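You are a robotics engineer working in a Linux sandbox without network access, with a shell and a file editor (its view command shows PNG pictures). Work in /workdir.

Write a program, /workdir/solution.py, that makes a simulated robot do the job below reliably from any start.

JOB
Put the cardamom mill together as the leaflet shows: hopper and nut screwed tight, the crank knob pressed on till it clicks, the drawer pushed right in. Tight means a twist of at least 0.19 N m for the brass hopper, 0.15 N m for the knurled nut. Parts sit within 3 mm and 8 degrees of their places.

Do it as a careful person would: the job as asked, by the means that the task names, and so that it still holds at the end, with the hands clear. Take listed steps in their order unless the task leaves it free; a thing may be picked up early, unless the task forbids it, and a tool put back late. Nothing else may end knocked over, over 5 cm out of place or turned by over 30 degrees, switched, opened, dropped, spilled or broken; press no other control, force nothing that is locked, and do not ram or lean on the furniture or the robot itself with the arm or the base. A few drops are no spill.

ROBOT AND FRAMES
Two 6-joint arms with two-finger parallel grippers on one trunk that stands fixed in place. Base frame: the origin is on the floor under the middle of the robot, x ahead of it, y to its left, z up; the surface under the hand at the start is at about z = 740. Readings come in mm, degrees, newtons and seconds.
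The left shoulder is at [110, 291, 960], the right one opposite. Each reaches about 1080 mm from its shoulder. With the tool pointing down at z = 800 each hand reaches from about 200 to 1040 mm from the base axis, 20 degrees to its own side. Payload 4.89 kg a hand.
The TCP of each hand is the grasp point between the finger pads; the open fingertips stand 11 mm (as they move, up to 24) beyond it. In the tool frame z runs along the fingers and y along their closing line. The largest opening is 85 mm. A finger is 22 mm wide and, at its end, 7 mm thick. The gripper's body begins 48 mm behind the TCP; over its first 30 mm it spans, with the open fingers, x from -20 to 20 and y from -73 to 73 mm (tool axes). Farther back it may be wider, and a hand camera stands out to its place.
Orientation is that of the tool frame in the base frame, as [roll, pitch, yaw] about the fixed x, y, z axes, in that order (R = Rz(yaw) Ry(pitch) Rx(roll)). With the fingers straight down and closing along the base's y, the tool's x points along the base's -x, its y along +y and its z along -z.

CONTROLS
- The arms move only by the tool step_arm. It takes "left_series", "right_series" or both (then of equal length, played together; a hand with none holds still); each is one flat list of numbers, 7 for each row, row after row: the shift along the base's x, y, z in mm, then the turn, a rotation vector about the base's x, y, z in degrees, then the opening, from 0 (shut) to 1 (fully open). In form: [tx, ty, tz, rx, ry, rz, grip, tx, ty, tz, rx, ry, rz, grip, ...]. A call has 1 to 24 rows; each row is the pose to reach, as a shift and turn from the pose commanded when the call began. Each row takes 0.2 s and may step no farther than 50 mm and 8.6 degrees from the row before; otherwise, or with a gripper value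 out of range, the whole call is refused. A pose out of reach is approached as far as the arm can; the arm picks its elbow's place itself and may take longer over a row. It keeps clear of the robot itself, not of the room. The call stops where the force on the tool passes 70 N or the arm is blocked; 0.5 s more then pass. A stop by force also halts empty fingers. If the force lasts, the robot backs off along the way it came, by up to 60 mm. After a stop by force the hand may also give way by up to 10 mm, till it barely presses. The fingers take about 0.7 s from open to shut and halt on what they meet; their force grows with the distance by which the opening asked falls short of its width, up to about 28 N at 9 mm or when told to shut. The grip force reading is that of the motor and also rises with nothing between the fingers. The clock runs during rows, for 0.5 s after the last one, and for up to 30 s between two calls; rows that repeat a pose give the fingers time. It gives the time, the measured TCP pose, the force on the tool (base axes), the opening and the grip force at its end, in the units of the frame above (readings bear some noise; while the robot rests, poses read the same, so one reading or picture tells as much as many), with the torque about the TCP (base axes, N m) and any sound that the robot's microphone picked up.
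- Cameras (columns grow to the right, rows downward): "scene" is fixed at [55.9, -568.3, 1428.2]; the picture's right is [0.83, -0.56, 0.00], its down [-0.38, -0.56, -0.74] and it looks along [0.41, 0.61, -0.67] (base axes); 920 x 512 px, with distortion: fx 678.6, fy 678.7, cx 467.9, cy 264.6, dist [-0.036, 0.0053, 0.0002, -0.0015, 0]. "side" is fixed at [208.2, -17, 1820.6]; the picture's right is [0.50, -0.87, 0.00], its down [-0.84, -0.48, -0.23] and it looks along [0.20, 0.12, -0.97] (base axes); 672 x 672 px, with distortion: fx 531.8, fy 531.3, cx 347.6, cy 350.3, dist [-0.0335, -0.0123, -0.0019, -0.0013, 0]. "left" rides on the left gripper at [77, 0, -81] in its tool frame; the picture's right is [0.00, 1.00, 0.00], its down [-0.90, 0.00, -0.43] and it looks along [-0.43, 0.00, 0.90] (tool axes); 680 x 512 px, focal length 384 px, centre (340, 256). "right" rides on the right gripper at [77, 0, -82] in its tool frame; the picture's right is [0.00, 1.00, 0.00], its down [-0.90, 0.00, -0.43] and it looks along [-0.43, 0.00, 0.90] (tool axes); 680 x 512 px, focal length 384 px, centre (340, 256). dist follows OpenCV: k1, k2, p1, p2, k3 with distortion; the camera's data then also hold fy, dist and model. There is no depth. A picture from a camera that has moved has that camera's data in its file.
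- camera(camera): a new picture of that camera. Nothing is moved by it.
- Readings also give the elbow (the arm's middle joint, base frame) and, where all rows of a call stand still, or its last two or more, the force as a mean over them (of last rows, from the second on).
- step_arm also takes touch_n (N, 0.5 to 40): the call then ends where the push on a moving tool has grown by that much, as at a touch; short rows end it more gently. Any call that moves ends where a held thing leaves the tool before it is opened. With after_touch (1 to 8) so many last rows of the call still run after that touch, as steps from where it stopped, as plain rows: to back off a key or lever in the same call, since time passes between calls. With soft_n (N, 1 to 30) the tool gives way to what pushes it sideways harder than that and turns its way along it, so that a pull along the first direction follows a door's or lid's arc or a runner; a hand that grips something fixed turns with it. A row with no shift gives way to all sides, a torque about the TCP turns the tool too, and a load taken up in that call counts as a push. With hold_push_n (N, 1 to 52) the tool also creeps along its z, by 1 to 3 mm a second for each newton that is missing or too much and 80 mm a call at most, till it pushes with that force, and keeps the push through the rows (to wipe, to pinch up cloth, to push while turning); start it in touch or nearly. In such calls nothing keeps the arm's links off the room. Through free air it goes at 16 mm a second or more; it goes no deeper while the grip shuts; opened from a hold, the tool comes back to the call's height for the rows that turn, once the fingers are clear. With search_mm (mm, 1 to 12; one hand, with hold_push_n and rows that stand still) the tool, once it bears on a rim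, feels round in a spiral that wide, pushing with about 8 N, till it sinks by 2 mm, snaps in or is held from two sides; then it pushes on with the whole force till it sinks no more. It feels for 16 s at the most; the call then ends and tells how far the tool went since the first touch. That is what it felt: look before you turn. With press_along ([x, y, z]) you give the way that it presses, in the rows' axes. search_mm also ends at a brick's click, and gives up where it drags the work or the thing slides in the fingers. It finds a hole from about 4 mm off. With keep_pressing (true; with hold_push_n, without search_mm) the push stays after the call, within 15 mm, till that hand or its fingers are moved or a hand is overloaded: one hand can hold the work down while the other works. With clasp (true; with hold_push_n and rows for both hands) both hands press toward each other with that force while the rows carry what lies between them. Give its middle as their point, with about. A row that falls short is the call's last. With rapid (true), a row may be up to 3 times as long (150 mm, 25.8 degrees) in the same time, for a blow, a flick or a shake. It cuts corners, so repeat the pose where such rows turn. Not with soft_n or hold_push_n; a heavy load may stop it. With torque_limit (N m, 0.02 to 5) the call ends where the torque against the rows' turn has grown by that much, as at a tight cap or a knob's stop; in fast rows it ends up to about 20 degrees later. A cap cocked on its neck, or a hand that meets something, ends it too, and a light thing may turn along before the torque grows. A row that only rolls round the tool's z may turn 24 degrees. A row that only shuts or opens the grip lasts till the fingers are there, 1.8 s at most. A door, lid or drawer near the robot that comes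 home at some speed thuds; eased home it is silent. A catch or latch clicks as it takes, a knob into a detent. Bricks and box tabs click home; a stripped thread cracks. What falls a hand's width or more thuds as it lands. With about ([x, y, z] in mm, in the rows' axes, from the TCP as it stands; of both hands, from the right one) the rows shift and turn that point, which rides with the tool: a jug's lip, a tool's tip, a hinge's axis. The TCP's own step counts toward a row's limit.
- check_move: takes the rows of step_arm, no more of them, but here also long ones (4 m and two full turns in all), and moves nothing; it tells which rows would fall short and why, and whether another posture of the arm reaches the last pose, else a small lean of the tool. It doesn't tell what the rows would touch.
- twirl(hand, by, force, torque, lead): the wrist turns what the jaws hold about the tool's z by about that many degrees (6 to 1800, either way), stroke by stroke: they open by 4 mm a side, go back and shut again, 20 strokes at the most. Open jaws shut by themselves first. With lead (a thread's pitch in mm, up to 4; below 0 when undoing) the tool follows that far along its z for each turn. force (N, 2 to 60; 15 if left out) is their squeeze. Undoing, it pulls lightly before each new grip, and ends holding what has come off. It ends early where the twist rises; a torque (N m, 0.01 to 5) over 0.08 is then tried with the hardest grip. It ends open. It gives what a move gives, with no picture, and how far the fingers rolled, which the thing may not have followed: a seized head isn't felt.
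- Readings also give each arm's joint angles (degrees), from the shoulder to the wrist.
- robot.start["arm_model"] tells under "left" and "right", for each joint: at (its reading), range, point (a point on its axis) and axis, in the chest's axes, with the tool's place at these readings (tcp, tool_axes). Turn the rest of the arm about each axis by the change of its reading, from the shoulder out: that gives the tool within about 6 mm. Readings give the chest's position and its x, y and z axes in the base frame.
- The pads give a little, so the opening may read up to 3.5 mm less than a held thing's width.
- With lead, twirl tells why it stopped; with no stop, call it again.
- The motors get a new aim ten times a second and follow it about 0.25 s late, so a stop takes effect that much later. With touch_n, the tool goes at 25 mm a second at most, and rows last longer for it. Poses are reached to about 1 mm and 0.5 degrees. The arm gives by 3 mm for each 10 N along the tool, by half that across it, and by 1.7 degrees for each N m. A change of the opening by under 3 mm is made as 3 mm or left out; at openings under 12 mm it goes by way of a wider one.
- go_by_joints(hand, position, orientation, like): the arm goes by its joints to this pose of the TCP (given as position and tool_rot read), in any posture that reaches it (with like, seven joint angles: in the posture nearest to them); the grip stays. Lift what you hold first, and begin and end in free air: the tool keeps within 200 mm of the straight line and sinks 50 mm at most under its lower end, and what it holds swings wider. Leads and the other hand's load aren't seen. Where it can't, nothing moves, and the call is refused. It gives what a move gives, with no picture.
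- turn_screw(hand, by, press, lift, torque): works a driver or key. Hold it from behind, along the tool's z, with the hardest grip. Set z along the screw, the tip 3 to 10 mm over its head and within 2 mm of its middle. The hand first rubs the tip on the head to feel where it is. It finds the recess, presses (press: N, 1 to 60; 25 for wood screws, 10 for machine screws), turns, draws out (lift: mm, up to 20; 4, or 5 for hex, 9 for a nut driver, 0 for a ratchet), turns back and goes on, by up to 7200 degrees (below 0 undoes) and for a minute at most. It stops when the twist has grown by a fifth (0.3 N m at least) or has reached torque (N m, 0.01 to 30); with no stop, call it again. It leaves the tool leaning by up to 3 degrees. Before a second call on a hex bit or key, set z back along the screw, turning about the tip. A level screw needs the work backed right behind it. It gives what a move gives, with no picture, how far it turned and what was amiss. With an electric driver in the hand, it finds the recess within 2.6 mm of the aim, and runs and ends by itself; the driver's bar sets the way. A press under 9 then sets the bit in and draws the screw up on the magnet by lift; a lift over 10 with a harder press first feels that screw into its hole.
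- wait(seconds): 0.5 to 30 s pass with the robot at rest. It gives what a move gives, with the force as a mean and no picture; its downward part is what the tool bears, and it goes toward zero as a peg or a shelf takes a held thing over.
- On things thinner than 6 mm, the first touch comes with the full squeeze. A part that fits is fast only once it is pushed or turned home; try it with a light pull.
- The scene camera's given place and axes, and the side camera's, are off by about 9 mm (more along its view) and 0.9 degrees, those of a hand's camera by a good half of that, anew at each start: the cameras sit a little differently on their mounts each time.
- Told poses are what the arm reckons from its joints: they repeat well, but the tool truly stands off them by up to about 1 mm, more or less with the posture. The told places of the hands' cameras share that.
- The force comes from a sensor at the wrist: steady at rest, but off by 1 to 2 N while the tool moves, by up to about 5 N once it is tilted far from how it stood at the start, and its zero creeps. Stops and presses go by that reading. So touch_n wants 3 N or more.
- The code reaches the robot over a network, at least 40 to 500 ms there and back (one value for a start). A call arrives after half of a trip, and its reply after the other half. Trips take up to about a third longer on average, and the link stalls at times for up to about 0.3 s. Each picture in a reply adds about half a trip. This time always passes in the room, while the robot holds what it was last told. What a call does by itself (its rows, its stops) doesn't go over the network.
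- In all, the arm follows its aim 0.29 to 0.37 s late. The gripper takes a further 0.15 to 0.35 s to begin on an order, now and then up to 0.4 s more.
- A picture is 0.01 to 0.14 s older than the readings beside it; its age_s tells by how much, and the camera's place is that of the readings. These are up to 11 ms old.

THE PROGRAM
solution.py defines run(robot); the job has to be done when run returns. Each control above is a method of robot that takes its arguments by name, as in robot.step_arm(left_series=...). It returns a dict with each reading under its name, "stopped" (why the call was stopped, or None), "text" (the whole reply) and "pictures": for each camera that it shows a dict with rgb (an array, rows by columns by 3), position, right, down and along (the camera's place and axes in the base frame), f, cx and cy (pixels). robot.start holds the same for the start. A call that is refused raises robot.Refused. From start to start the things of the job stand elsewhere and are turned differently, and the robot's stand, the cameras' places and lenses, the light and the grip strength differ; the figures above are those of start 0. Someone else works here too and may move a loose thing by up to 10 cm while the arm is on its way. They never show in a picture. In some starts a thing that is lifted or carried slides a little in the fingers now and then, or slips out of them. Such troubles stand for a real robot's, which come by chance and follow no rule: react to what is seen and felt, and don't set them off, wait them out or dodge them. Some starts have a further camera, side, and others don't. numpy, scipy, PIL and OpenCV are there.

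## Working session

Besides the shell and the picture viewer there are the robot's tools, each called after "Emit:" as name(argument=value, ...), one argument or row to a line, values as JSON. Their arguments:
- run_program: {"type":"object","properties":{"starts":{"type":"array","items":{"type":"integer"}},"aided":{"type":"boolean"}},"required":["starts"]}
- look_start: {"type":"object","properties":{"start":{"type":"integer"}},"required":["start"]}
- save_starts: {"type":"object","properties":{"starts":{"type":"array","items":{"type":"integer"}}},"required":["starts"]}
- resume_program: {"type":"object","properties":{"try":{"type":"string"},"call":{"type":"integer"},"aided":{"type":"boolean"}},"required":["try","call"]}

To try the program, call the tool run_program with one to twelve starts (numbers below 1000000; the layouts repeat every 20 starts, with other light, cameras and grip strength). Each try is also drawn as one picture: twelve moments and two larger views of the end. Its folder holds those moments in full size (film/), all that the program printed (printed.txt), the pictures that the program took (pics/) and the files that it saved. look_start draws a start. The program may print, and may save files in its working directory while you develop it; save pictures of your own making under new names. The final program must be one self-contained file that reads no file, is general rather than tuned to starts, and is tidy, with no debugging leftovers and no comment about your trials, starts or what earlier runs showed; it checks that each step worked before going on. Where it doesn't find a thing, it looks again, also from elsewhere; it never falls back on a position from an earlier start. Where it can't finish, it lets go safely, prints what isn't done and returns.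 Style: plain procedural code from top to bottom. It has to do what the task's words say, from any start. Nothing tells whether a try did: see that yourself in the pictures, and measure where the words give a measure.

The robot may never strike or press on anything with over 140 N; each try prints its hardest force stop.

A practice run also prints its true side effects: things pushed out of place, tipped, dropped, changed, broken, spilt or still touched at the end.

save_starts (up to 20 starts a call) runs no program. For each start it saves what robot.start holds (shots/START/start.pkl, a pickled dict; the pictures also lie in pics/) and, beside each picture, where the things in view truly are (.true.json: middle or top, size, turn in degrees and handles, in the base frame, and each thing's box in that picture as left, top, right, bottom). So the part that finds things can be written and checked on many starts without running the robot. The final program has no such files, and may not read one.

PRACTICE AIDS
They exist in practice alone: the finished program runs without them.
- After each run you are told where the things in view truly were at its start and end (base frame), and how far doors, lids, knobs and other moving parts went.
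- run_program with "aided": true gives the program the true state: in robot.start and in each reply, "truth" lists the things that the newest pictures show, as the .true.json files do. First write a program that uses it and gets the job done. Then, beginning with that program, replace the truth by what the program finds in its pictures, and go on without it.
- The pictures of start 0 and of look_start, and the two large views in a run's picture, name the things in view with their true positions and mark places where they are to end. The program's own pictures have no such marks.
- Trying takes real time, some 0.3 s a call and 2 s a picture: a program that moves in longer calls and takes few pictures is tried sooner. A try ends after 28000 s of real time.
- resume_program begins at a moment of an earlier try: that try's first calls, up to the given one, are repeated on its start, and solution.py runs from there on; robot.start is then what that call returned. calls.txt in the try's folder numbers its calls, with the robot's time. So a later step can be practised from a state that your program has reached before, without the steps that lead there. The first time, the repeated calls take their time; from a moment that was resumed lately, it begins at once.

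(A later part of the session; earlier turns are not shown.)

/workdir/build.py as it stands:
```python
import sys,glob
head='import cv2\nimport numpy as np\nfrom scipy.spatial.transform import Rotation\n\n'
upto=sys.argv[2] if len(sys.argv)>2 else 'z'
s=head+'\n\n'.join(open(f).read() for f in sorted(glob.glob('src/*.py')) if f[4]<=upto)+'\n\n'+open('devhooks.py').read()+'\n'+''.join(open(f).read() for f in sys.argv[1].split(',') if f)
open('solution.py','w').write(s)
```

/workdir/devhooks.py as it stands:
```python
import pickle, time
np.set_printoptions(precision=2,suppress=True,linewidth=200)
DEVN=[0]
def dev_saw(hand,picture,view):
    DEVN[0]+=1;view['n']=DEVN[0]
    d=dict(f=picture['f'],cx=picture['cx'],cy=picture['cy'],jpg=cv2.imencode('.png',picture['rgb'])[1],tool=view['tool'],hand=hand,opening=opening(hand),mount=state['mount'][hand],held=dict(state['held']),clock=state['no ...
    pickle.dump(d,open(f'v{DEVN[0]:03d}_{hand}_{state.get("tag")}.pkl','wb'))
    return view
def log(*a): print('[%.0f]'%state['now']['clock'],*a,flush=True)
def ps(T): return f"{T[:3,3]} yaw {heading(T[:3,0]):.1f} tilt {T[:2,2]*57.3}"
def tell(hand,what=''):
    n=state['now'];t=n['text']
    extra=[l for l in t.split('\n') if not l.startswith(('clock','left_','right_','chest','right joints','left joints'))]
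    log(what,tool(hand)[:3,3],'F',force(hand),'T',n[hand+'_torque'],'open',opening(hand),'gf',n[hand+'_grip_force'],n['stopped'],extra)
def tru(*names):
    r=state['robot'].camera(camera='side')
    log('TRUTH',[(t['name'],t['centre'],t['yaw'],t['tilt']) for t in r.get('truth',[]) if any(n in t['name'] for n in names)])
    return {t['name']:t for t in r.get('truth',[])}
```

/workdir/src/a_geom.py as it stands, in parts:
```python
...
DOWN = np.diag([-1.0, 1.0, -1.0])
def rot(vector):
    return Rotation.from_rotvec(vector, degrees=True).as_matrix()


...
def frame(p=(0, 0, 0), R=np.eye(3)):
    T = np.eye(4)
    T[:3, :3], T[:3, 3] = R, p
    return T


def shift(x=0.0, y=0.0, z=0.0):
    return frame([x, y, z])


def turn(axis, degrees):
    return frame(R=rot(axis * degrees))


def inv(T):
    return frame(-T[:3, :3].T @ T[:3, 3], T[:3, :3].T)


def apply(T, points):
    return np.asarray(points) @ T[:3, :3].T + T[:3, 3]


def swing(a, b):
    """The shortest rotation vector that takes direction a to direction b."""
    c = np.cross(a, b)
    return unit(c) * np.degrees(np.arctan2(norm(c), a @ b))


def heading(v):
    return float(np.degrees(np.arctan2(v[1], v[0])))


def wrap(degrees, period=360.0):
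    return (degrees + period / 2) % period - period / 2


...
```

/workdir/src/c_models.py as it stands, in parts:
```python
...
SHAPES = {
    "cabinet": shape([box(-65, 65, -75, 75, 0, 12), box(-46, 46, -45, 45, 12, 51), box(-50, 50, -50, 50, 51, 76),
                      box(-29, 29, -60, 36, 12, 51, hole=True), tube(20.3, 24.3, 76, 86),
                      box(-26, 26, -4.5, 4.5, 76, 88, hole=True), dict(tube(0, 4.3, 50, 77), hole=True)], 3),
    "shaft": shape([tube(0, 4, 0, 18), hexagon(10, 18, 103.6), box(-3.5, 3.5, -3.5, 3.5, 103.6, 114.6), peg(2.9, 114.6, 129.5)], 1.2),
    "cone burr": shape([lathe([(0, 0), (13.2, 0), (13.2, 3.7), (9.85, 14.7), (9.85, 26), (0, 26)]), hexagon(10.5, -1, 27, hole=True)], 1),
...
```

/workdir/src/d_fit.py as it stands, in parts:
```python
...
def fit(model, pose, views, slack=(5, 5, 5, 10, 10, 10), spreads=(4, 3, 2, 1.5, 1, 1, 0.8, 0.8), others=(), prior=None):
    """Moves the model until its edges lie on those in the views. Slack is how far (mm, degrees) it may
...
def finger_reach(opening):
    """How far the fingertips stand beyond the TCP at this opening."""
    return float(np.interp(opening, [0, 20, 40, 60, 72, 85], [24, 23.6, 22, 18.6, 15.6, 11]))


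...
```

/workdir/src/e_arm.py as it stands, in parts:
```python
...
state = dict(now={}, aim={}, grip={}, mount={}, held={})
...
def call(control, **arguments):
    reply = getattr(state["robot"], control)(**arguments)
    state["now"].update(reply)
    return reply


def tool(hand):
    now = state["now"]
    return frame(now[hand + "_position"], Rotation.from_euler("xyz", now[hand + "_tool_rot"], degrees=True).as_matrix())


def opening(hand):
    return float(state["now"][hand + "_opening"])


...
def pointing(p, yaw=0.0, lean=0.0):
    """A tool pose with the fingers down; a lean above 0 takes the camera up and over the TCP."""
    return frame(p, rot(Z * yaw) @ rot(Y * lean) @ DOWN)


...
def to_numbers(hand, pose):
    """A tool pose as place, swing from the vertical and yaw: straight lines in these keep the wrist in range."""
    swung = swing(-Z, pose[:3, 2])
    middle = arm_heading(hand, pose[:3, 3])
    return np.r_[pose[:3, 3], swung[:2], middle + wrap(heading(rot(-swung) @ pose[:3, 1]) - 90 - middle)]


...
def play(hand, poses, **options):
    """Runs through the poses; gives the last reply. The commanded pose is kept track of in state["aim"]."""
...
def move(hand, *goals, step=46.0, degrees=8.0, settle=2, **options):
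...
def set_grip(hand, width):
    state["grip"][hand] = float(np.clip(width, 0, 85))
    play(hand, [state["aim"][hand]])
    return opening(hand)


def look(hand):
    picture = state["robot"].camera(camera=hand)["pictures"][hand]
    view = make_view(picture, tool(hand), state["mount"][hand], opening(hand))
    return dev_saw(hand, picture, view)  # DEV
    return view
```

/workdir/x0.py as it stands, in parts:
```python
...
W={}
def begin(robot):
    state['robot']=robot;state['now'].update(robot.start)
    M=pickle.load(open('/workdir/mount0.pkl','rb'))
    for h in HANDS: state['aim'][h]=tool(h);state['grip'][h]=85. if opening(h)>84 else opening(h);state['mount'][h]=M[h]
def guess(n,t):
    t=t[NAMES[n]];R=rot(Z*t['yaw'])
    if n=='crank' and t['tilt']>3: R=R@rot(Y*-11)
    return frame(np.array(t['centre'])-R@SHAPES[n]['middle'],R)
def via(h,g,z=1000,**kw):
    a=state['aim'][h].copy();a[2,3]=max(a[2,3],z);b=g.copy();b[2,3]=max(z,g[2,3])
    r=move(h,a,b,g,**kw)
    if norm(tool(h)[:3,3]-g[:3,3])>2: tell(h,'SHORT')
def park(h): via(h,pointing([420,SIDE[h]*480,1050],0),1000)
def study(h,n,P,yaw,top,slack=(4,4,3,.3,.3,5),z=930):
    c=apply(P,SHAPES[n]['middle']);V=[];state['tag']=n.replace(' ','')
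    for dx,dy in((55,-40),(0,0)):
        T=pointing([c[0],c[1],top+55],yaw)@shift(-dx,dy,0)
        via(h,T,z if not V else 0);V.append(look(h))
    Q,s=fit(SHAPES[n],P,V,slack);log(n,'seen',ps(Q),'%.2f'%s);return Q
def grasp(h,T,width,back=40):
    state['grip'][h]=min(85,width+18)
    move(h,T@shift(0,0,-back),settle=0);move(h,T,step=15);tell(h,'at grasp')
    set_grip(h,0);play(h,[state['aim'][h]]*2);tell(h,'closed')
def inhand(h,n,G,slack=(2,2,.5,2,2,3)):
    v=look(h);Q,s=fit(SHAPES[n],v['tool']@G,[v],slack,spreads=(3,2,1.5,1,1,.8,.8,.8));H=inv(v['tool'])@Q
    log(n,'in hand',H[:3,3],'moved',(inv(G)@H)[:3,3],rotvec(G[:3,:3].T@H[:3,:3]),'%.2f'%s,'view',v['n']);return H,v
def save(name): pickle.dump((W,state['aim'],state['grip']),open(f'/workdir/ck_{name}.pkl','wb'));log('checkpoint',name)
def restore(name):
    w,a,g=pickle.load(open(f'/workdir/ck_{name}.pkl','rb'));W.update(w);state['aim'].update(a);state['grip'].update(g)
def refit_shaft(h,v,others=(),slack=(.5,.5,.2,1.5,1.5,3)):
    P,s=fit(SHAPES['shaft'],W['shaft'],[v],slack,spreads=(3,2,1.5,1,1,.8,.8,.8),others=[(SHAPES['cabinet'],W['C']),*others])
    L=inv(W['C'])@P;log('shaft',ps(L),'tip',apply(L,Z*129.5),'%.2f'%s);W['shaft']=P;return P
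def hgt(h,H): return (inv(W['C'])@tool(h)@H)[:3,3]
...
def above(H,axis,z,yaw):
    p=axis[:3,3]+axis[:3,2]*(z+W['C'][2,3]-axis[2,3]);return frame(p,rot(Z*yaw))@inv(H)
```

```bash
cd /workdir
cat >> x0.py <<'EOF'
def tipped(P,yaw,z,width,lean=0):
    R=rot(swing(Z,P[:3,2]))@rot(Z*yaw)@rot(Y*lean)@DOWN
    return frame(apply(P,Z*(z+11*abs(np.sin(np.radians(lean))))),R)@shift(0,0,-finger_reach(width))
EOF
cat > x5.py <<'EOF'
def run(robot):
    begin(robot);restore('hopper_on');T=W['T'];C=W['C'];h='left'
    state['aim'][h]=tool(h);state['grip'][h]=opening(h)
    move(h,shift(0,0,90)@state['aim'][h]);v=look(h)
    for n,zt,seat in(('bearing ring',7,127.8),('lid',1,141.8)):
        P=guess(n,T)
        if n=='lid':
            via(h,pointing([304,429,830],0,20),1000);P,s=fit(SHAPES[n],P,[look(h)],(2,2,.1,.1,.1,1))
        else: P=study(h,n,P,0,765,z=1000)
        G=tipped(P,wrap(heading(P[:3,0]),180) if n!='lid' else 0,zt,57,15*(n=='lid'));grasp(h,G,57);H=inv(tool(h))@P
        move(h,shift(0,0,30)@G,step=10);tell(h,'lifted')
        yaw=heading(C[:3,0]) if n!='lid' else heading(P[:3,0])
        via(h,above(H,W['shaft'],200,yaw),1000)
        H,v=inhand(h,n,H);S=refit_shaft(h,v,[(SHAPES[n],v['tool']@H),(SHAPES['hopper'],C@shift(0,0,76))],(.3,.3,.2,.5,.5,3))
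        move(h,above(H,S,188,yaw),step=10);tell(h,'hover')
        move(h,above(H,S,seat-4,yaw),step=3,touch_n=4);tell(h,'down');log(hgt(h,H));look(h)
        set_grip(h,75);tell(h,'opened');move(h,shift(0,0,90)@state['aim'][h]);v=look(h)
        tru('shaft','cabinet','bearing','lid')
    park(h);save('lid')
    h='right';n='crank'
    P=study(h,n,guess(n,T),0,780,(4,4,3,6,6,5),z=1000)
    G=P@shift(0,0,24.3)@frame(R=DOWN);grasp(h,G,20);H=inv(tool(h))@P
    move(h,shift(0,0,30)@G,step=10);tell(h,'lifted')
    yaw=heading(C[:3,0])
    via(h,above(H,W['shaft'],200,yaw),1000)
    others=[(SHAPES['lid'],C@shift(0,0,141.8))]
    H,v=inhand(h,n,H);S=refit_shaft(h,v,[(SHAPES[n],v['tool']@H)]+others,(.3,.3,.2,.5,.5,3))
    yaw=heading(S[:3,0])
    move(h,above(H,S,188,yaw),step=10);tell(h,'hover')
    move(h,above(H,S,155,yaw),step=3,touch_n=4);tell(h,'down');log(hgt(h,H));look(h)
    set_grip(h,40);move(h,shift(0,0,70)@state['aim'][h]);v=look(h)
    K,s=fit(SHAPES[n],C@shift(0,0,159.6),[v],(1,1,2,2,2,5));log('crank',ps(inv(C)@K),s);W['crank']=K
    save('crank')
    for n,zt,seat,w in(('washer',-0.5,171.4,22),('nut',4,175.4,26)):
        P=study(h,n,guess(n,T),0,765,z=1000)
        G=tipped(P,90 if n=='washer' else 0,zt,w);grasp(h,G,w);H=inv(tool(h))@P
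        move(h,shift(0,0,30)@G,step=10);tell(h,'lifted')
        yaw=heading(P[:3,0])-(180 if n=='washer' else 0)
        via(h,above(H,W['shaft'],205,yaw),1000)
        H,v=inhand(h,n,H);S=refit_shaft(h,v,[(SHAPES[n],v['tool']@H),(SHAPES['crank'],K)]+others,(.3,.3,.2,.5,.5,3))
        move(h,above(H,S,188,yaw),step=10);tell(h,'hover')
        move(h,above(H,S,seat-4,yaw),step=2,touch_n=4);tell(h,'down');log(hgt(h,H));look(h)
        if n=='nut': break
        set_grip(h,45);tell(h,'opened');move(h,shift(0,0,70)@state['aim'][h]);v=look(h)
    W['H']=H;save('nut_on')
    tru('shaft','cabinet','crank','nut','washer')
EOF
python3 build.py x0.py,x5.py
```

```text
(no output)
```

Emit:
resume_program(
  try="010_start0",
  call=90,
  aided=true,
)

```text
start 0: the program ran to its end; ended at 413 s after 89 calls; force stops 0; side effects: mill nut is still touched; picture: runs/014_start0/film.png
truly, at the start (base frame, mm): mill cabinet middle [482.0, 92.0, 783.0], turned -84.0 degrees; mill shaft middle [515.0, -83.0, 815.0], turned -90.0 degrees; cone burr middle [578.0, -221.0, 753.0], turned -50.0 degrees; ring burr middle [544.0, 286.0, 761.0], turned -132.0 degrees; bearing ring middle [438.0, 275.0, 757.0], turned -95.0 degrees; hopper lid middle [304.0, 429.0, 755.0], turned -54.0 degrees; crank arm middle [368.0, -220.0, 760.0], turned 47.0 degrees; thick washer middle [365.0, -83.0, 760.0], turned -90.0 degrees; mill drawer middle [268.0, 311.0, 767.0], turned 116.0 degrees; brass hopper middle [508.0, 477.0, 769.0], turned -60.0 degrees; knurled nut middle [429.0, -100.0, 757.0], turned 13.0 degrees; crank knob middle [440.0, -167.0, 767.0], turned 90.0 degrees; leaflet middle [721.0, 98.0, 873.0], turned -83.0 degrees; draining board middle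 [405.0, -125.0, 753.0], turned -90.0 degrees; bamboo board middle [405.0, 335.0, 745.0], turned -90.0 degrees
truly, at the end (base frame, mm): mill cabinet middle [483.0, 92.0, 783.0], turned -85.0 degrees; mill shaft middle [483.0, 92.0, 861.0], turned -85.0 degrees; bearing ring middle [483.0, 92.0, 875.0], turned -84.0 degrees; hopper lid middle [483.0, 92.0, 887.0], turned -50.0 degrees; crank arm middle [486.0, 58.0, 910.0], turned -85.0 degrees; thick washer middle [483.0, 92.0, 914.0], turned 90.0 degrees; mill drawer middle [268.0, 311.0, 767.0], turned 116.0 degrees; brass hopper middle [483.0, 92.0, 845.0], turned 10.0 degrees; knurled nut middle [482.0, 92.0, 929.0], turned 22.0 degrees; crank knob middle [365.0, -187.0, 767.0], turned 87.0 degrees; leaflet middle [721.0, 98.0, 873.0], turned -83.0 degrees; draining board middle [405.0, -125.0, 753.0], turned -90.0 degrees; bamboo board middle [405.0, 335.0, 745.0], turned -90.0 degrees
, 0.09, 0.02] open 40.4 gf 0.1 None []
[362] closed [364.5 -83.3 781.5] F [ 1.3 -0.6  2.6] T [0.03, 0.12, 0.02] open 22.0 gf 27.8 None []
[365] lifted [364.4 -82.8 811.1] F [ 0.4 -0.3 -0.7] T [0.03, 0.09, -0.01] open 22.0 gf 27.9 None []
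[373] washer in hand [-0.09  0.13 23.7 ] moved [ 0.17 -0.04 -0.09] [-0.67  0.3   0.  ] 0.70 view 18
[373] shaft [-0.64 -0.67 56.05] yaw -1.0 tilt [ 0.19 -0.01] tip [ -0.2   -0.69 185.55] 0.44
[376] hover [482.3  92.2 950.9] F [ 0.8 -0.2  0. ] T [0.03, 0.11, 0.01] open 22.0 gf 27.6 None []
[379] down [483.   92.4 935.8] F [ 0.7 -0.1  1.4] T [0.03, 0.11, 0.02] open 22.0 gf 27.6 stopped in row 11 (right hand): the force on the tool changed by as much as was asked; the commanded pose now lies on the row's line, as far along as the tool got ["stopped in row 11 (right hand): the force on the tool changed by as much as was asked; the commanded pose now lies on the row's line, as far along as the tool got"]
[379] [ -0.38  -0.02 172.86]
[382] opened [483.   92.4 935.9] F [ 0.5 -0.1  0.2] T [0.01, 0.08, 0.01] open 44.9 gf 0.1 None []
[392] nut seen [428.2  -99.81 750.32] yaw 13.0 tilt [0.01 0.06] 0.58
[396] at grasp [428.4 -99.8 777.1] F [-0.2  0.   0.6] T [-0.02, 0.0, 0.01] open 44.9 gf 0.0 None []
[401] closed [428.4 -99.7 777.3] F [ 0.1 -0.1  0.8] T [0.0, 0.02, 0.01] open 25.2 gf 27.9 None []
[403] lifted [ 428.  -100.   807.1] F [ 1.6 -0.2 -0.2] T [0.04, 0.26, 0.0] open 25.2 gf 27.9 None []
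[407] nut in hand [ 0.03 -0.01 27.24] moved [ 0.16 -0.03 -0.26] [-0.45  0.68 -0.  ] 0.61 view 23
[407] shaft [-0.73 -0.5  56.04] yaw -1.0 tilt [ 0.32 -0.22] tip [ -0.01  -1.01 185.53] 0.24
[409] hover [481.8  91.7 954.6] F [0.1 0.2 0.1] T [-0.03, 0.04, 0.01] open 24.1 gf 27.4 None []
[411] down [481.9  91.8 948.8] F [ 0.8 -0.9  0.5] T [0.11, 0.14, 0.0] open 24.1 gf 28.1 stopped in row 5 (right hand): the force on the tool changed by as much as was asked; the commanded pose now lies on the row's line, as far along as the tool got ["stopped in row 5 (right hand): the force on the tool changed by as much as was asked; the commanded pose now lies on the row's line, as far along as the tool got"]
[411] [  0.03  -1.03 182.31]
[411] checkpoint nut_on
[411] TRUTH [('mill cabinet', [483.0, 92.0, 783.0], -85.0, 0), ('mill shaft', [483.0, 92.0, 861.0], -85.0, 0), ('crank arm', [486.0, 58.0, 910.0], -85.0, 3), ('thick washer', [483.0, 92.0, 914.0], 90.0, 3), ('knurled nut', [482.0, 92.0, 929.0], 22.0, 0), ('crank knob', [365.0, -187.0, 767.0], 87.0, 0)]
```

```bash
cd /workdir && cut -c1-200 runs/014_start0/printed.txt; tail -3 runs/014_start0/calls.txt
```

```text
[240] bearing ring seen [437.95 275.26 749.67] yaw -94.7 tilt [0.11 0.05] 0.70
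[246] at grasp [437.9 275.2 776. ] F [-0.2 -0.3  0. ] T [0.04, -0.03, 0.01] open 75.1 gf 0.0 None []
[250] closed [437.8 275.2 776.2] F [-0.1  0.1  0.2] T [0.01, -0.01, 0.0] open 56.8 gf 28.1 None []
[252] lifted [437.6 275.3 805.3] F [-0.4 -0.3 -0.8] T [0.05, -0.06, -0.02] open 56.8 gf 27.7 None []
[256] bearing ring in hand [-0.4   0.2  26.62] moved [-0.28 -0.39 -0.09] [0.14 0.45 0.12] 0.65 view 4
[256] shaft [-0.76 -0.45 56.06] yaw -1.8 tilt [ 0.41 -0.07] tip [  0.17  -0.62 185.55] 0.48
[259] hover [483.3  92.2 953.8] F [-0.4  0.1 -0.4] T [-0.03, -0.07, 0.01] open 56.8 gf 27.9 None []
[266] down [483.   91.9 894.6] F [ 0.  -0.3  0.4] T [0.03, -0.03, 0.0] open 56.8 gf 27.9 stopped in row 3 (left hand): the force on the tool changed by as much as was asked; the commanded pose now lie
[266] [ -0.03  -0.27 128.73]
[268] opened [483.   91.9 894.6] F [-0.1  0.1  0. ] T [-0.01, -0.01, -0.01] open 74.8 gf 0.1 None []
[270] TRUTH [('mill cabinet', [483.0, 92.0, 783.0], -85.0, 0), ('mill shaft', [482.0, 92.0, 861.0], -86.0, 0), ('bearing ring', [483.0, 92.0, 875.0], -84.0, 0), ('hopper lid', [304.0, 429.0, 755.0], -
[281] at grasp [309.6 429.8 772. ] F [ 0.1 -0.1  0.6] T [0.02, 0.0, 0.03] open 74.8 gf 0.2 None []
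[285] closed [309.7 429.8 772.2] F [ 0.  -0.1  0.4] T [0.02, 0.0, 0.03] open 56.4 gf 28.3 None []
[287] lifted [309.1 429.1 802.2] F [ 0.4 -0.2 -0.4] T [0.03, 0.07, -0.03] open 56.4 gf 27.7 None []
[292] lid in hand [ 0.24  0.19 23.  ] moved [-1.03 -0.06  0.05] [0.07 0.01 0.07] 0.77 view 8
[292] shaft [-0.76 -0.45 56.06] yaw -1.8 tilt [ 0.41 -0.07] tip [  0.17  -0.62 185.55] 0.00
[294] hover [488.8  91.5 949.3] F [ 0.3 -0.1  0.2] T [0.03, 0.04, -0.01] open 56.0 gf 27.1 None []
[299] down [488.7  91.7 904.8] F [ 0.6 -0.2  0.8] T [0.04, 0.06, 0.01] open 56.0 gf 26.2 stopped in row 17 (left hand): the force on the tool changed by as much as was asked; the commanded pose now li
[299] [  0.07  -0.51 143.41]
[301] opened [488.6  91.7 904.8] F [ 0.3 -0.5  0.6] T [0.08, 0.02, -0.01] open 75.1 gf 0.0 None []
[303] TRUTH [('mill cabinet', [483.0, 92.0, 783.0], -85.0, 0), ('mill shaft', [482.0, 92.0, 861.0], -86.0, 0), ('bearing ring', [483.0, 92.0, 875.0], -84.0, 0), ('hopper lid', [482.0, 91.0, 887.0], -5
[309] checkpoint lid
[315] crank seen [ 345.01 -241.68  743.15] yaw 46.7 tilt [ -1.08 -10.87] 0.68
[320] at grasp [ 344.6 -246.4  766.6] F [0.5 0.2 0.3] T [-0.02, 0.09, 0.04] open 38.0 gf 0.1 None []
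[324] closed [ 344.6 -246.4  767. ] F [0.1 0.1 1.1] T [-0.04, 0.03, 0.04] open 20.0 gf 27.7 None []
[326] lifted [ 344.6 -246.3  797.2] F [ 0.1 -0.1 -0.1] T [0.0, 0.02, 0.01] open 20.0 gf 28.0 None []
[334] crank in hand [-0.32  0.3  24.44] moved [ 0.33  0.17 -0.12] [ 1.64 -0.98  0.35] 0.73 view 13
[334] shaft [-0.78 -0.63 56.06] yaw -0.6 tilt [ 0.37 -0.05] tip [  0.06  -0.74 185.56] 0.52
[336] hover [482.9  91.8 951.6] F [ 0.8 -0.4  0.1] T [0.06, 0.12, -0.01] open 20.0 gf 27.7 None []
[340] down [483.1  92.1 924.2] F [ 0.2 -0.1  1.4] T [0.02, 0.04, 0.0] open 20.0 gf 27.7 stopped in row 12 (right hand): the force on the tool changed by as much as was asked; the commanded pose now li
[340] [ -0.02  -0.44 160.52]
[344] crank [ -0.18  -0.85 162.21] yaw -0.9 tilt [ 2.89 -0.51] 0.7063869043236951
[344] checkpoint crank
[352] washer seen [364.37 -83.   757.9 ] yaw -89.8 tilt [0.07 0.02] 0.65
[359] at grasp [364.3 -83.4 780.6] F [0.6 0.3 0.4] T [-0.05, 0.09, 0.02] open 40.4 gf 0.1 None []
[362] closed [364.5 -83.3 781.5] F [ 1.3 -0.6  2.6] T [0.03, 0.12, 0.02] open 22.0 gf 27.8 None []
[365] lifted [364.4 -82.8 811.1] F [ 0.4 -0.3 -0.7] T [0.03, 0.09, -0.01] open 22.0 gf 27.9 None []
[373] washer in hand [-0.09  0.13 23.7 ] moved [ 0.17 -0.04 -0.09] [-0.67  0.3   0.  ] 0.70 view 18
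[373] shaft [-0.64 -0.67 56.05] yaw -1.0 tilt [ 0.19 -0.01] tip [ -0.2   -0.69 185.55] 0.44
[376] hover [482.3  92.2 950.9] F [ 0.8 -0.2  0. ] T [0.03, 0.11, 0.01] open 22.0 gf 27.6 None []
[379] down [483.   92.4 935.8] F [ 0.7 -0.1  1.4] T [0.03, 0.11, 0.02] open 22.0 gf 27.6 stopped in row 11 (right hand): the force on the tool changed by as much as was asked; the commanded pose now l
[379] [ -0.38  -0.02 172.86]
[382] opened [483.   92.4 935.9] F [ 0.5 -0.1  0.2] T [0.01, 0.08, 0.01] open 44.9 gf 0.1 None []
[392] nut seen [428.2  -99.81 750.32] yaw 13.0 tilt [0.01 0.06] 0.58
[396] at grasp [428.4 -99.8 777.1] F [-0.2  0.   0.6] T [-0.02, 0.0, 0.01] open 44.9 gf 0.0 None []
[401] closed [428.4 -99.7 777.3] F [ 0.1 -0.1  0.8] T [0.0, 0.02, 0.01] open 25.2 gf 27.9 None []
[403] lifted [ 428.  -100.   807.1] F [ 1.6 -0.2 -0.2] T [0.04, 0.26, 0.0] open 25.2 gf 27.9 None []
[407] nut in hand [ 0.03 -0.01 27.24] moved [ 0.16 -0.03 -0.26] [-0.45  0.68 -0.  ] 0.61 view 23
[407] shaft [-0.73 -0.5  56.04] yaw -1.0 tilt [ 0.32 -0.22] tip [ -0.01  -1.01 185.53] 0.24
[409] hover [481.8  91.7 954.6] F [0.1 0.2 0.1] T [-0.03, 0.04, 0.01] open 24.1 gf 27.4 None []
[411] down [481.9  91.8 948.8] F [ 0.8 -0.9  0.5] T [0.11, 0.14, 0.0] open 24.1 gf 28.1 stopped in row 5 (right hand): the force on the tool changed by as much as was asked; the commanded pose now lie
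[411] [  0.03  -1.03 182.31]
[411] checkpoint nut_on
[411] TRUTH [('mill cabinet', [483.0, 92.0, 783.0], -85.0, 0), ('mill shaft', [483.0, 92.0, 861.0], -85.0, 0), ('crank arm', [486.0, 58.0, 910.0], -85.0, 3), ('thick washer', [483.0, 92.0, 914.0], 90.
177 411.2 s step_arm
178 411.7 s camera
179 412.4 s camera
```

```bash
cd /workdir
cat > x7.py <<'EOF'
def run(robot):
    begin(robot);restore('nut_on');T=W['T'];C=W['C'];h='right';H=W['H']
    a=state['aim'][h]
    play(h,[a@turn(Z,15*i) for i in range(1,7)],hold_push_n=4,torque_limit=0.1);tell(h,'turned');log(hgt(h,H),to_numbers(h,tool(h))[5])
    tru('shaft','cabinet','crank arm','nut')
    for k in range(3):
        r=call('twirl',hand=h,by=360,force=20,torque=0.22,lead=2);tell(h,'twirl');log(hgt(h,H),to_numbers(h,tool(h))[5]);look(h)
        tru('shaft','cabinet','crank arm','nut')
        if r['stopped']: break
EOF
python3 build.py x0.py,x7.py
```

```text
(no output)
```

Emit:
resume_program(
  try="014_start0",
  call=179,
  aided=true,
)

```text
start 0: the program ran to its end; ended at 420 s after 5 calls; force stops 0; side effects: mill shaft is still touched; mill crank does not stay where it was left; picture: runs/015_start0/film.png
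truly, at the start (base frame, mm): mill cabinet middle [482.0, 92.0, 783.0], turned -84.0 degrees; mill shaft middle [515.0, -83.0, 815.0], turned -90.0 degrees; cone burr middle [578.0, -221.0, 753.0], turned -50.0 degrees; ring burr middle [544.0, 286.0, 761.0], turned -132.0 degrees; bearing ring middle [438.0, 275.0, 757.0], turned -95.0 degrees; hopper lid middle [304.0, 429.0, 755.0], turned -54.0 degrees; crank arm middle [368.0, -220.0, 760.0], turned 47.0 degrees; thick washer middle [365.0, -83.0, 760.0], turned -90.0 degrees; mill drawer middle [268.0, 311.0, 767.0], turned 116.0 degrees; brass hopper middle [508.0, 477.0, 769.0], turned -60.0 degrees; knurled nut middle [429.0, -100.0, 757.0], turned 13.0 degrees; crank knob middle [440.0, -167.0, 767.0], turned 90.0 degrees; leaflet middle [721.0, 98.0, 873.0], turned -83.0 degrees; draining board middle [405.0, -125.0, 753.0], turned -90.0 degrees; bamboo board middle [405.0, 335.0, 745.0], turned -90.0 degrees
truly, at the end (base frame, mm): mill cabinet middle [483.0, 92.0, 783.0], turned -85.0 degrees; mill shaft middle [484.0, 92.0, 861.0], turned -85.0 degrees; cone burr middle [483.0, 93.0, 829.0], turned -25.0 degrees; ring burr middle [483.0, 92.0, 827.0], turned 95.0 degrees; bearing ring middle [484.0, 93.0, 875.0], turned -84.0 degrees; hopper lid middle [484.0, 93.0, 887.0], turned -50.0 degrees; crank arm middle [488.0, 58.0, 911.0], turned -86.0 degrees; thick washer middle [611.0, 96.0, 742.0], turned 119.0 degrees; mill drawer middle [268.0, 311.0, 767.0], turned 116.0 degrees; brass hopper middle [483.0, 92.0, 845.0], turned 10.0 degrees; knurled nut middle [429.0, -100.0, 757.0], turned 14.0 degrees; crank knob middle [365.0, -187.0, 767.0], turned 87.0 degrees; leaflet middle [721.0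, 98.0, 873.0], turned -83.0 degrees; draining board middle [405.0, -125.0, 753.0], turned -90.0 degrees; bamboo board middle [405.0, 335.0, 745.0], turned -90.0 degrees
[414] turned [482.9  92.  948.8] F [ 0.8 -0.9  2. ] T [0.12, 0.13, 0.0] open 0.0 gf 21.5 None []
[414] [  0.09   0.04 182.31] -89.99930186475484
[414] TRUTH [('mill cabinet', [483.0, 92.0, 783.0], -85.0, 0), ('mill shaft', [484.0, 92.0, 861.0], -85.0, 1), ('crank arm', [488.0, 58.0, 911.0], -86.0, 3), ('knurled nut', [429.0, -100.0, 757.0], 14.0, 0)]
[418] twirl [482.8  92.  948.9] F [ 0.7 -1.1  0.8] T [0.14, 0.12, 0.0] open 0.0 gf 21.4 the jaws are shut, and hold nothing ['fingers rolled: 0.0', 'strokes: 0', 'stopped: the jaws are shut, and hold nothing']
[418] [  0.13  -0.07 182.41] -89.8989527958031
[418] TRUTH [('mill cabinet', [483.0, 92.0, 783.0], -85.0, 0), ('mill shaft', [484.0, 92.0, 861.0], -85.0, 1), ('crank arm', [488.0, 58.0, 911.0], -86.0, 3), ('knurled nut', [429.0, -100.0, 757.0], 14.0, 0)]
```

View /workdir/runs/015_start0/film.png

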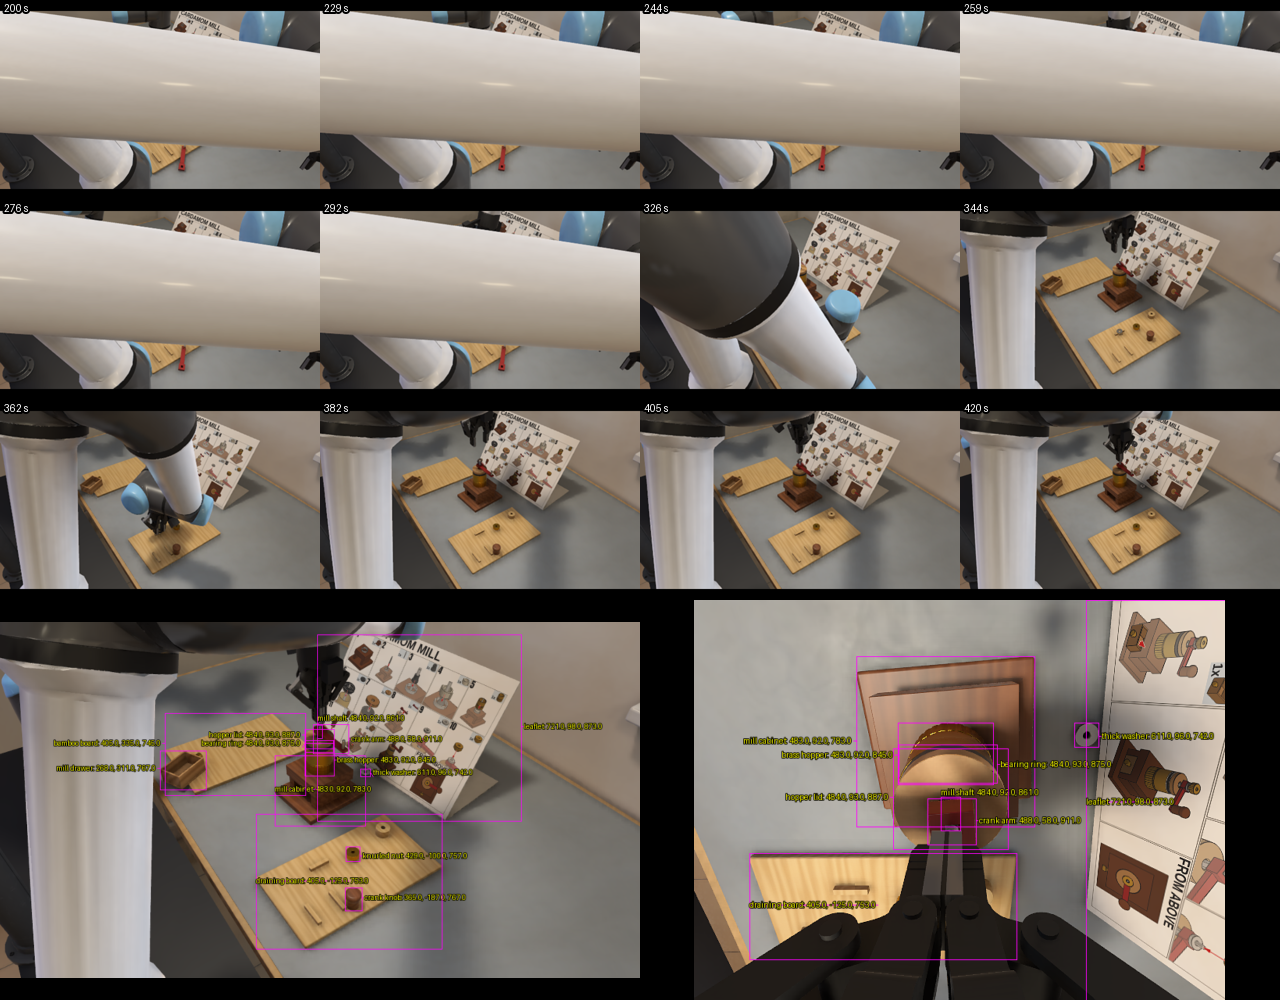

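```bash
cd /workdir && diff runs/014_start0/calls.txt runs/015_start0/calls.txt | head -20; paste runs/014_start0/calls.txt runs/015_start0/calls.txt | sed -n '125,180p'; ls runs/015_start0 runs/015_start0/pics | head -40
```

```text
160,179c160,184
< 160 378.9 s step_arm
< 161 379.4 s camera
< 162 381.5 s step_arm
< 163 383.5 s step_arm
< 164 384.0 s camera
< 165 389.2 s step_arm
< 166 389.6 s camera
< 167 392.3 s step_arm
< 168 392.7 s camera
< 169 394.4 s step_arm
< 170 396.5 s step_arm
< 171 399.1 s step_arm
< 172 400.6 s step_arm
< 173 402.9 s step_arm
< 174 406.6 s step_arm
< 175 407.1 s camera
< 176 409.2 s step_arm
< 177 411.2 s step_arm
< 178 411.7 s camera
125 303.4 s step_arm	125 303.4 s step_arm
126 303.9 s camera	126 303.9 s camera
127 304.7 s camera	127 304.7 s camera
128 308.6 s step_arm	128 308.6 s step_arm
129 312.1 s step_arm	129 312.1 s step_arm
130 312.6 s camera	130 312.6 s camera
131 315.1 s step_arm	131 315.1 s step_arm
132 315.6 s camera	132 315.6 s camera
133 318.4 s step_arm	133 318.4 s step_arm
134 320.5 s step_arm	134 320.5 s step_arm
135 322.5 s step_arm	135 322.5 s step_arm
136 324.0 s step_arm	136 324.0 s step_arm
137 326.4 s step_arm	137 326.4 s step_arm
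138 331.5 s step_arm	138 331.5 s step_arm
139 333.6 s step_arm	139 333.6 s step_arm
140 334.1 s camera	140 334.1 s camera
141 336.2 s step_arm	141 336.2 s step_arm
142 339.5 s step_arm	142 339.5 s step_arm
143 340.0 s camera	143 340.0 s camera
144 341.9 s step_arm	144 341.9 s step_arm
145 343.9 s step_arm	145 343.9 s step_arm
146 344.4 s camera	146 344.4 s camera
147 349.3 s step_arm	147 349.3 s step_arm
148 349.8 s camera	148 349.8 s camera
149 352.4 s step_arm	149 352.4 s step_arm
150 352.8 s camera	150 352.8 s camera
151 356.7 s step_arm	151 356.7 s step_arm
152 358.8 s step_arm	152 358.8 s step_arm
153 360.7 s step_arm	153 360.7 s step_arm
154 362.3 s step_arm	154 362.3 s step_arm
155 364.6 s step_arm	155 364.6 s step_arm
156 369.6 s step_arm	156 369.6 s step_arm
157 373.0 s step_arm	157 373.0 s step_arm
158 373.6 s camera	158 373.6 s camera
159 375.7 s step_arm	159 375.7 s step_arm
160 378.9 s step_arm	160 377.4 s step_arm
161 379.4 s camera	161 377.9 s camera
162 381.5 s step_arm	162 380.0 s step_arm
163 383.5 s step_arm	163 382.0 s step_arm
164 384.0 s camera	164 382.5 s camera
165 389.2 s step_arm	165 387.7 s step_arm
166 389.6 s camera	166 388.1 s camera
167 392.3 s step_arm	167 390.8 s step_arm
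168 392.7 s camera	168 391.2 s camera
169 394.4 s step_arm	169 392.9 s step_arm
170 396.5 s step_arm	170 395.0 s step_arm
171 399.1 s step_arm	171 397.6 s step_arm
172 400.6 s step_arm	172 399.1 s step_arm
173 402.9 s step_arm	173 401.4 s step_arm
174 406.6 s step_arm	174 405.1 s step_arm
175 407.1 s camera	175 405.6 s camera
176 409.2 s step_arm	176 407.7 s step_arm
177 411.2 s step_arm	177 410.7 s step_arm
178 411.7 s camera	178 411.2 s camera
179 412.4 s camera	179 411.9 s camera
	180 414.4 s step_arm
runs/015_start0:
calls.txt
film
film.png
pics
printed.txt
solution.py
v001_right_None.pkl

runs/015_start0/pics:
221_side.json
221_side.png
223_side.json
223_side.png
225_right.json
225_right.png
226_side.json
226_side.png
```

```bash
cd /workdir
cat > x8.py <<'EOF'
def run(robot):
    begin(robot);restore('crank');T=W['T'];C=W['C'];h='right';K=W['crank']
    others=[(SHAPES['lid'],C@shift(0,0,141.8))]
    for n,zt,seat,w in(('washer',-0.5,171.4,22),('nut',4,175.4,26)):
        P=study(h,n,guess(n,T),0,765,z=1000)
        G=tipped(P,90 if n=='washer' else 0,zt,w);grasp(h,G,w);H=inv(tool(h))@P
        move(h,shift(0,0,30)@G,step=10);tell(h,'lifted')
        yaw=heading(P[:3,0])-(180 if n=='washer' else -90)
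        via(h,above(H,W['shaft'],205,yaw),1000)
        H,v=inhand(h,n,H);S=refit_shaft(h,v,[(SHAPES[n],v['tool']@H),(SHAPES['crank'],K)]+others,(.3,.3,.2,.5,.5,3))
        S=shift(1.5,1.2)@S
        move(h,above(H,S,188,yaw),step=10);tell(h,'hover')
        move(h,above(H,S,seat-4,yaw),step=2,touch_n=4);tell(h,'down');log(hgt(h,H));look(h)
        if hgt(h,H)[2]>184:
            r=play(h,[state['aim'][h]]*2,hold_push_n=8,search_mm=4);tell(h,'search');log(hgt(h,H));print(r['text'][-400:])
            H,v=inhand(h,n,H,(1,1,2,4,4,3));log(hgt(h,H))
        if n=='nut': break
        set_grip(h,45);tell(h,'opened');move(h,shift(0,0,70)@state['aim'][h]);v=look(h)
    W['H']=H;save('nut_on')
    tru('shaft','cabinet','crank','nut','washer')
    a=state['aim'][h]
    play(h,[a@turn(Z,15*i) for i in range(1,7)],hold_push_n=4,torque_limit=0.1);tell(h,'turned');log(hgt(h,H),to_numbers(h,tool(h))[5])
    tru('shaft','cabinet','crank arm','nut')
    for k in range(3):
        r=call('twirl',hand=h,by=360,force=20,torque=0.22,lead=2);tell(h,'twirl');log(hgt(h,H),to_numbers(h,tool(h))[5]);look(h)
        tru('shaft','cabinet','crank arm','nut')
        if r['stopped']: break
EOF
python3 build.py x0.py,x8.py
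```

```text
(no output)
```

Emit:
resume_program(
  try="014_start0",
  call=146,
  aided=true,
)

```text
start 0: the program ran to its end; ended at 550 s after 48 calls; force stops 0; side effects: none; picture: runs/016_start0/film.png
truly, at the start (base frame, mm): mill cabinet middle [482.0, 92.0, 783.0], turned -84.0 degrees; mill shaft middle [515.0, -83.0, 815.0], turned -90.0 degrees; cone burr middle [578.0, -221.0, 753.0], turned -50.0 degrees; ring burr middle [544.0, 286.0, 761.0], turned -132.0 degrees; bearing ring middle [438.0, 275.0, 757.0], turned -95.0 degrees; hopper lid middle [304.0, 429.0, 755.0], turned -54.0 degrees; crank arm middle [368.0, -220.0, 760.0], turned 47.0 degrees; thick washer middle [365.0, -83.0, 760.0], turned -90.0 degrees; mill drawer middle [268.0, 311.0, 767.0], turned 116.0 degrees; brass hopper middle [508.0, 477.0, 769.0], turned -60.0 degrees; knurled nut middle [429.0, -100.0, 757.0], turned 13.0 degrees; crank knob middle [440.0, -167.0, 767.0], turned 90.0 degrees; leaflet middle [721.0, 98.0, 873.0], turned -83.0 degrees; draining board middle [405.0, -125.0, 753.0], turned -90.0 degrees; bamboo board middle [405.0, 335.0, 745.0], turned -90.0 degrees
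truly, at the end (base frame, mm): mill cabinet middle [483.0, 91.0, 783.0], turned -85.0 degrees; mill shaft middle [484.0, 91.0, 861.0], turned 54.0 degrees; cone burr middle [484.0, 91.0, 829.0], turned 122.0 degrees; ring burr middle [483.0, 91.0, 827.0], turned 95.0 degrees; bearing ring middle [484.0, 90.0, 875.0], turned -26.0 degrees; hopper lid middle [484.0, 90.0, 887.0], turned -1.0 degrees; crank arm middle [505.0, 119.0, 909.0], turned 54.0 degrees; thick washer middle [485.0, 91.0, 914.0], turned -164.0 degrees; mill drawer middle [268.0, 311.0, 767.0], turned 116.0 degrees; brass hopper middle [483.0, 91.0, 845.0], turned 10.0 degrees; knurled nut middle [485.0, 91.0, 928.0], turned 22.0 degrees; crank knob middle [365.0, -187.0, 767.0], turned 89.0 degrees; leaflet middle [721.0, 98.0, 873.0], turned -83.0 degrees; draining board middle [405.0, -125.0, 753.0], turned -90.0 degrees; bamboo board middle [405.0, 335.0, 745.0], turned -90.0 degrees
01] open 24.1 gf 28.4 None ['the right tool went since the first touch: [-6.0, -3.6, -4.0]']
[449] [  1.84  -2.91 182.16]
.04, -0.32, 0.01]
right_opening: 24.1
right_grip_force: 28.4
right_joint angles: [38.7, 25.1, 0.0, 88.6, 115.4, 89.8, -51.1]
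right_elbow: [196.0, -302.1, 1345.0]
right joints allow a turn about the tool's z of: [220.0, -120.0]
the right tool went since the first touch: [-6.0, -3.6, -4.0]
chest position: [0.1, 0.0, 960.1]
chest axes: [[1.0, 0.0, -0.0001], [0.0, 1.0, 0.0001], [0.0001, -0.0001, 1.0]]
[449] nut in hand [ 0.02 -0.02 27.25] moved [ 0.07 -0.19  0.16] [-0.37  1.84  0.01] 0.65 view 11
[449] [  1.75  -2.74 182.32]
[449] checkpoint nut_on
[449] TRUTH [('mill cabinet', [485.0, 90.0, 783.0], -85.0, 0), ('mill shaft', [483.0, 91.0, 861.0], -72.0, 2), ('crank arm', [492.0, 58.0, 910.0], -72.0, 5), ('thick washer', [481.0, 91.0, 914.0], 70.0, 5), ('knurled nut', [481.0, 91.0, 929.0], 113.0, 2), ('crank knob', [365.0, -187.0, 767.0], 89.0, 0)]
[452] turned [477.9  89.4 948.3] F [ 7.1 -1.   3.3] T [-0.13, -0.04, 0.02] open 24.1 gf 28.3 None []
[452] [  1.25  -4.35 181.84] 0.13491367395263154
[452] TRUTH [('mill cabinet', [484.0, 91.0, 783.0], -85.0, 0), ('mill shaft', [482.0, 90.0, 861.0], -75.0, 2), ('crank arm', [490.0, 57.0, 909.0], -75.0, 5), ('knurled nut', [480.0, 90.0, 929.0], 23.0, 2)]
[484] twirl [479.5  87.2 947.9] F [ 0.6 -0.9 -0.5] T [0.13, 0.12, 0.02] open 37.2 gf 0.0 None ['fingers rolled: 360.0', 'strokes: 4']
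[484] [  3.08  -3.4  181.45] -0.17381341414240126
[484] TRUTH [('mill cabinet', [483.0, 91.0, 783.0], -85.0, 0), ('mill shaft', [483.0, 91.0, 861.0], 116.0, 0), ('crank arm', [468.0, 122.0, 909.0], 116.0, 5), ('knurled nut', [483.0, 91.0, 928.0], 22.0, 0)]
[516] twirl [482.7  86.7 948.1] F [-0.5 -0.1 -0.1] T [0.02, -0.04, 0.01] open 37.2 gf 0.0 None ['fingers rolled: 360.0', 'strokes: 4']
[516] [  3.64  -0.18 181.67] -0.565430046557978
[516] TRUTH [('mill cabinet', [483.0, 91.0, 783.0], -85.0, 0), ('mill shaft', [484.0, 90.0, 861.0], -75.0, 1), ('crank arm', [493.0, 56.0, 909.0], -75.0, 6), ('knurled nut', [484.0, 89.0, 928.0], 22.0, 1)]
[548] twirl [483.9  87.1 947.9] F [1.3 0.3 0. ] T [-0.05, 0.2, 0.02] open 37.2 gf 0.1 None ['fingers rolled: 360.0', 'strokes: 4']
[548] [  3.16   0.93 181.48] -0.47206293108566655
[548] TRUTH [('mill cabinet', [483.0, 91.0, 783.0], -85.0, 0), ('mill shaft', [484.0, 91.0, 861.0], 54.0, 1), ('crank arm', [505.0, 119.0, 909.0], 54.0, 6), ('knurled nut', [485.0, 91.0, 928.0], 22.0, 1)]
```

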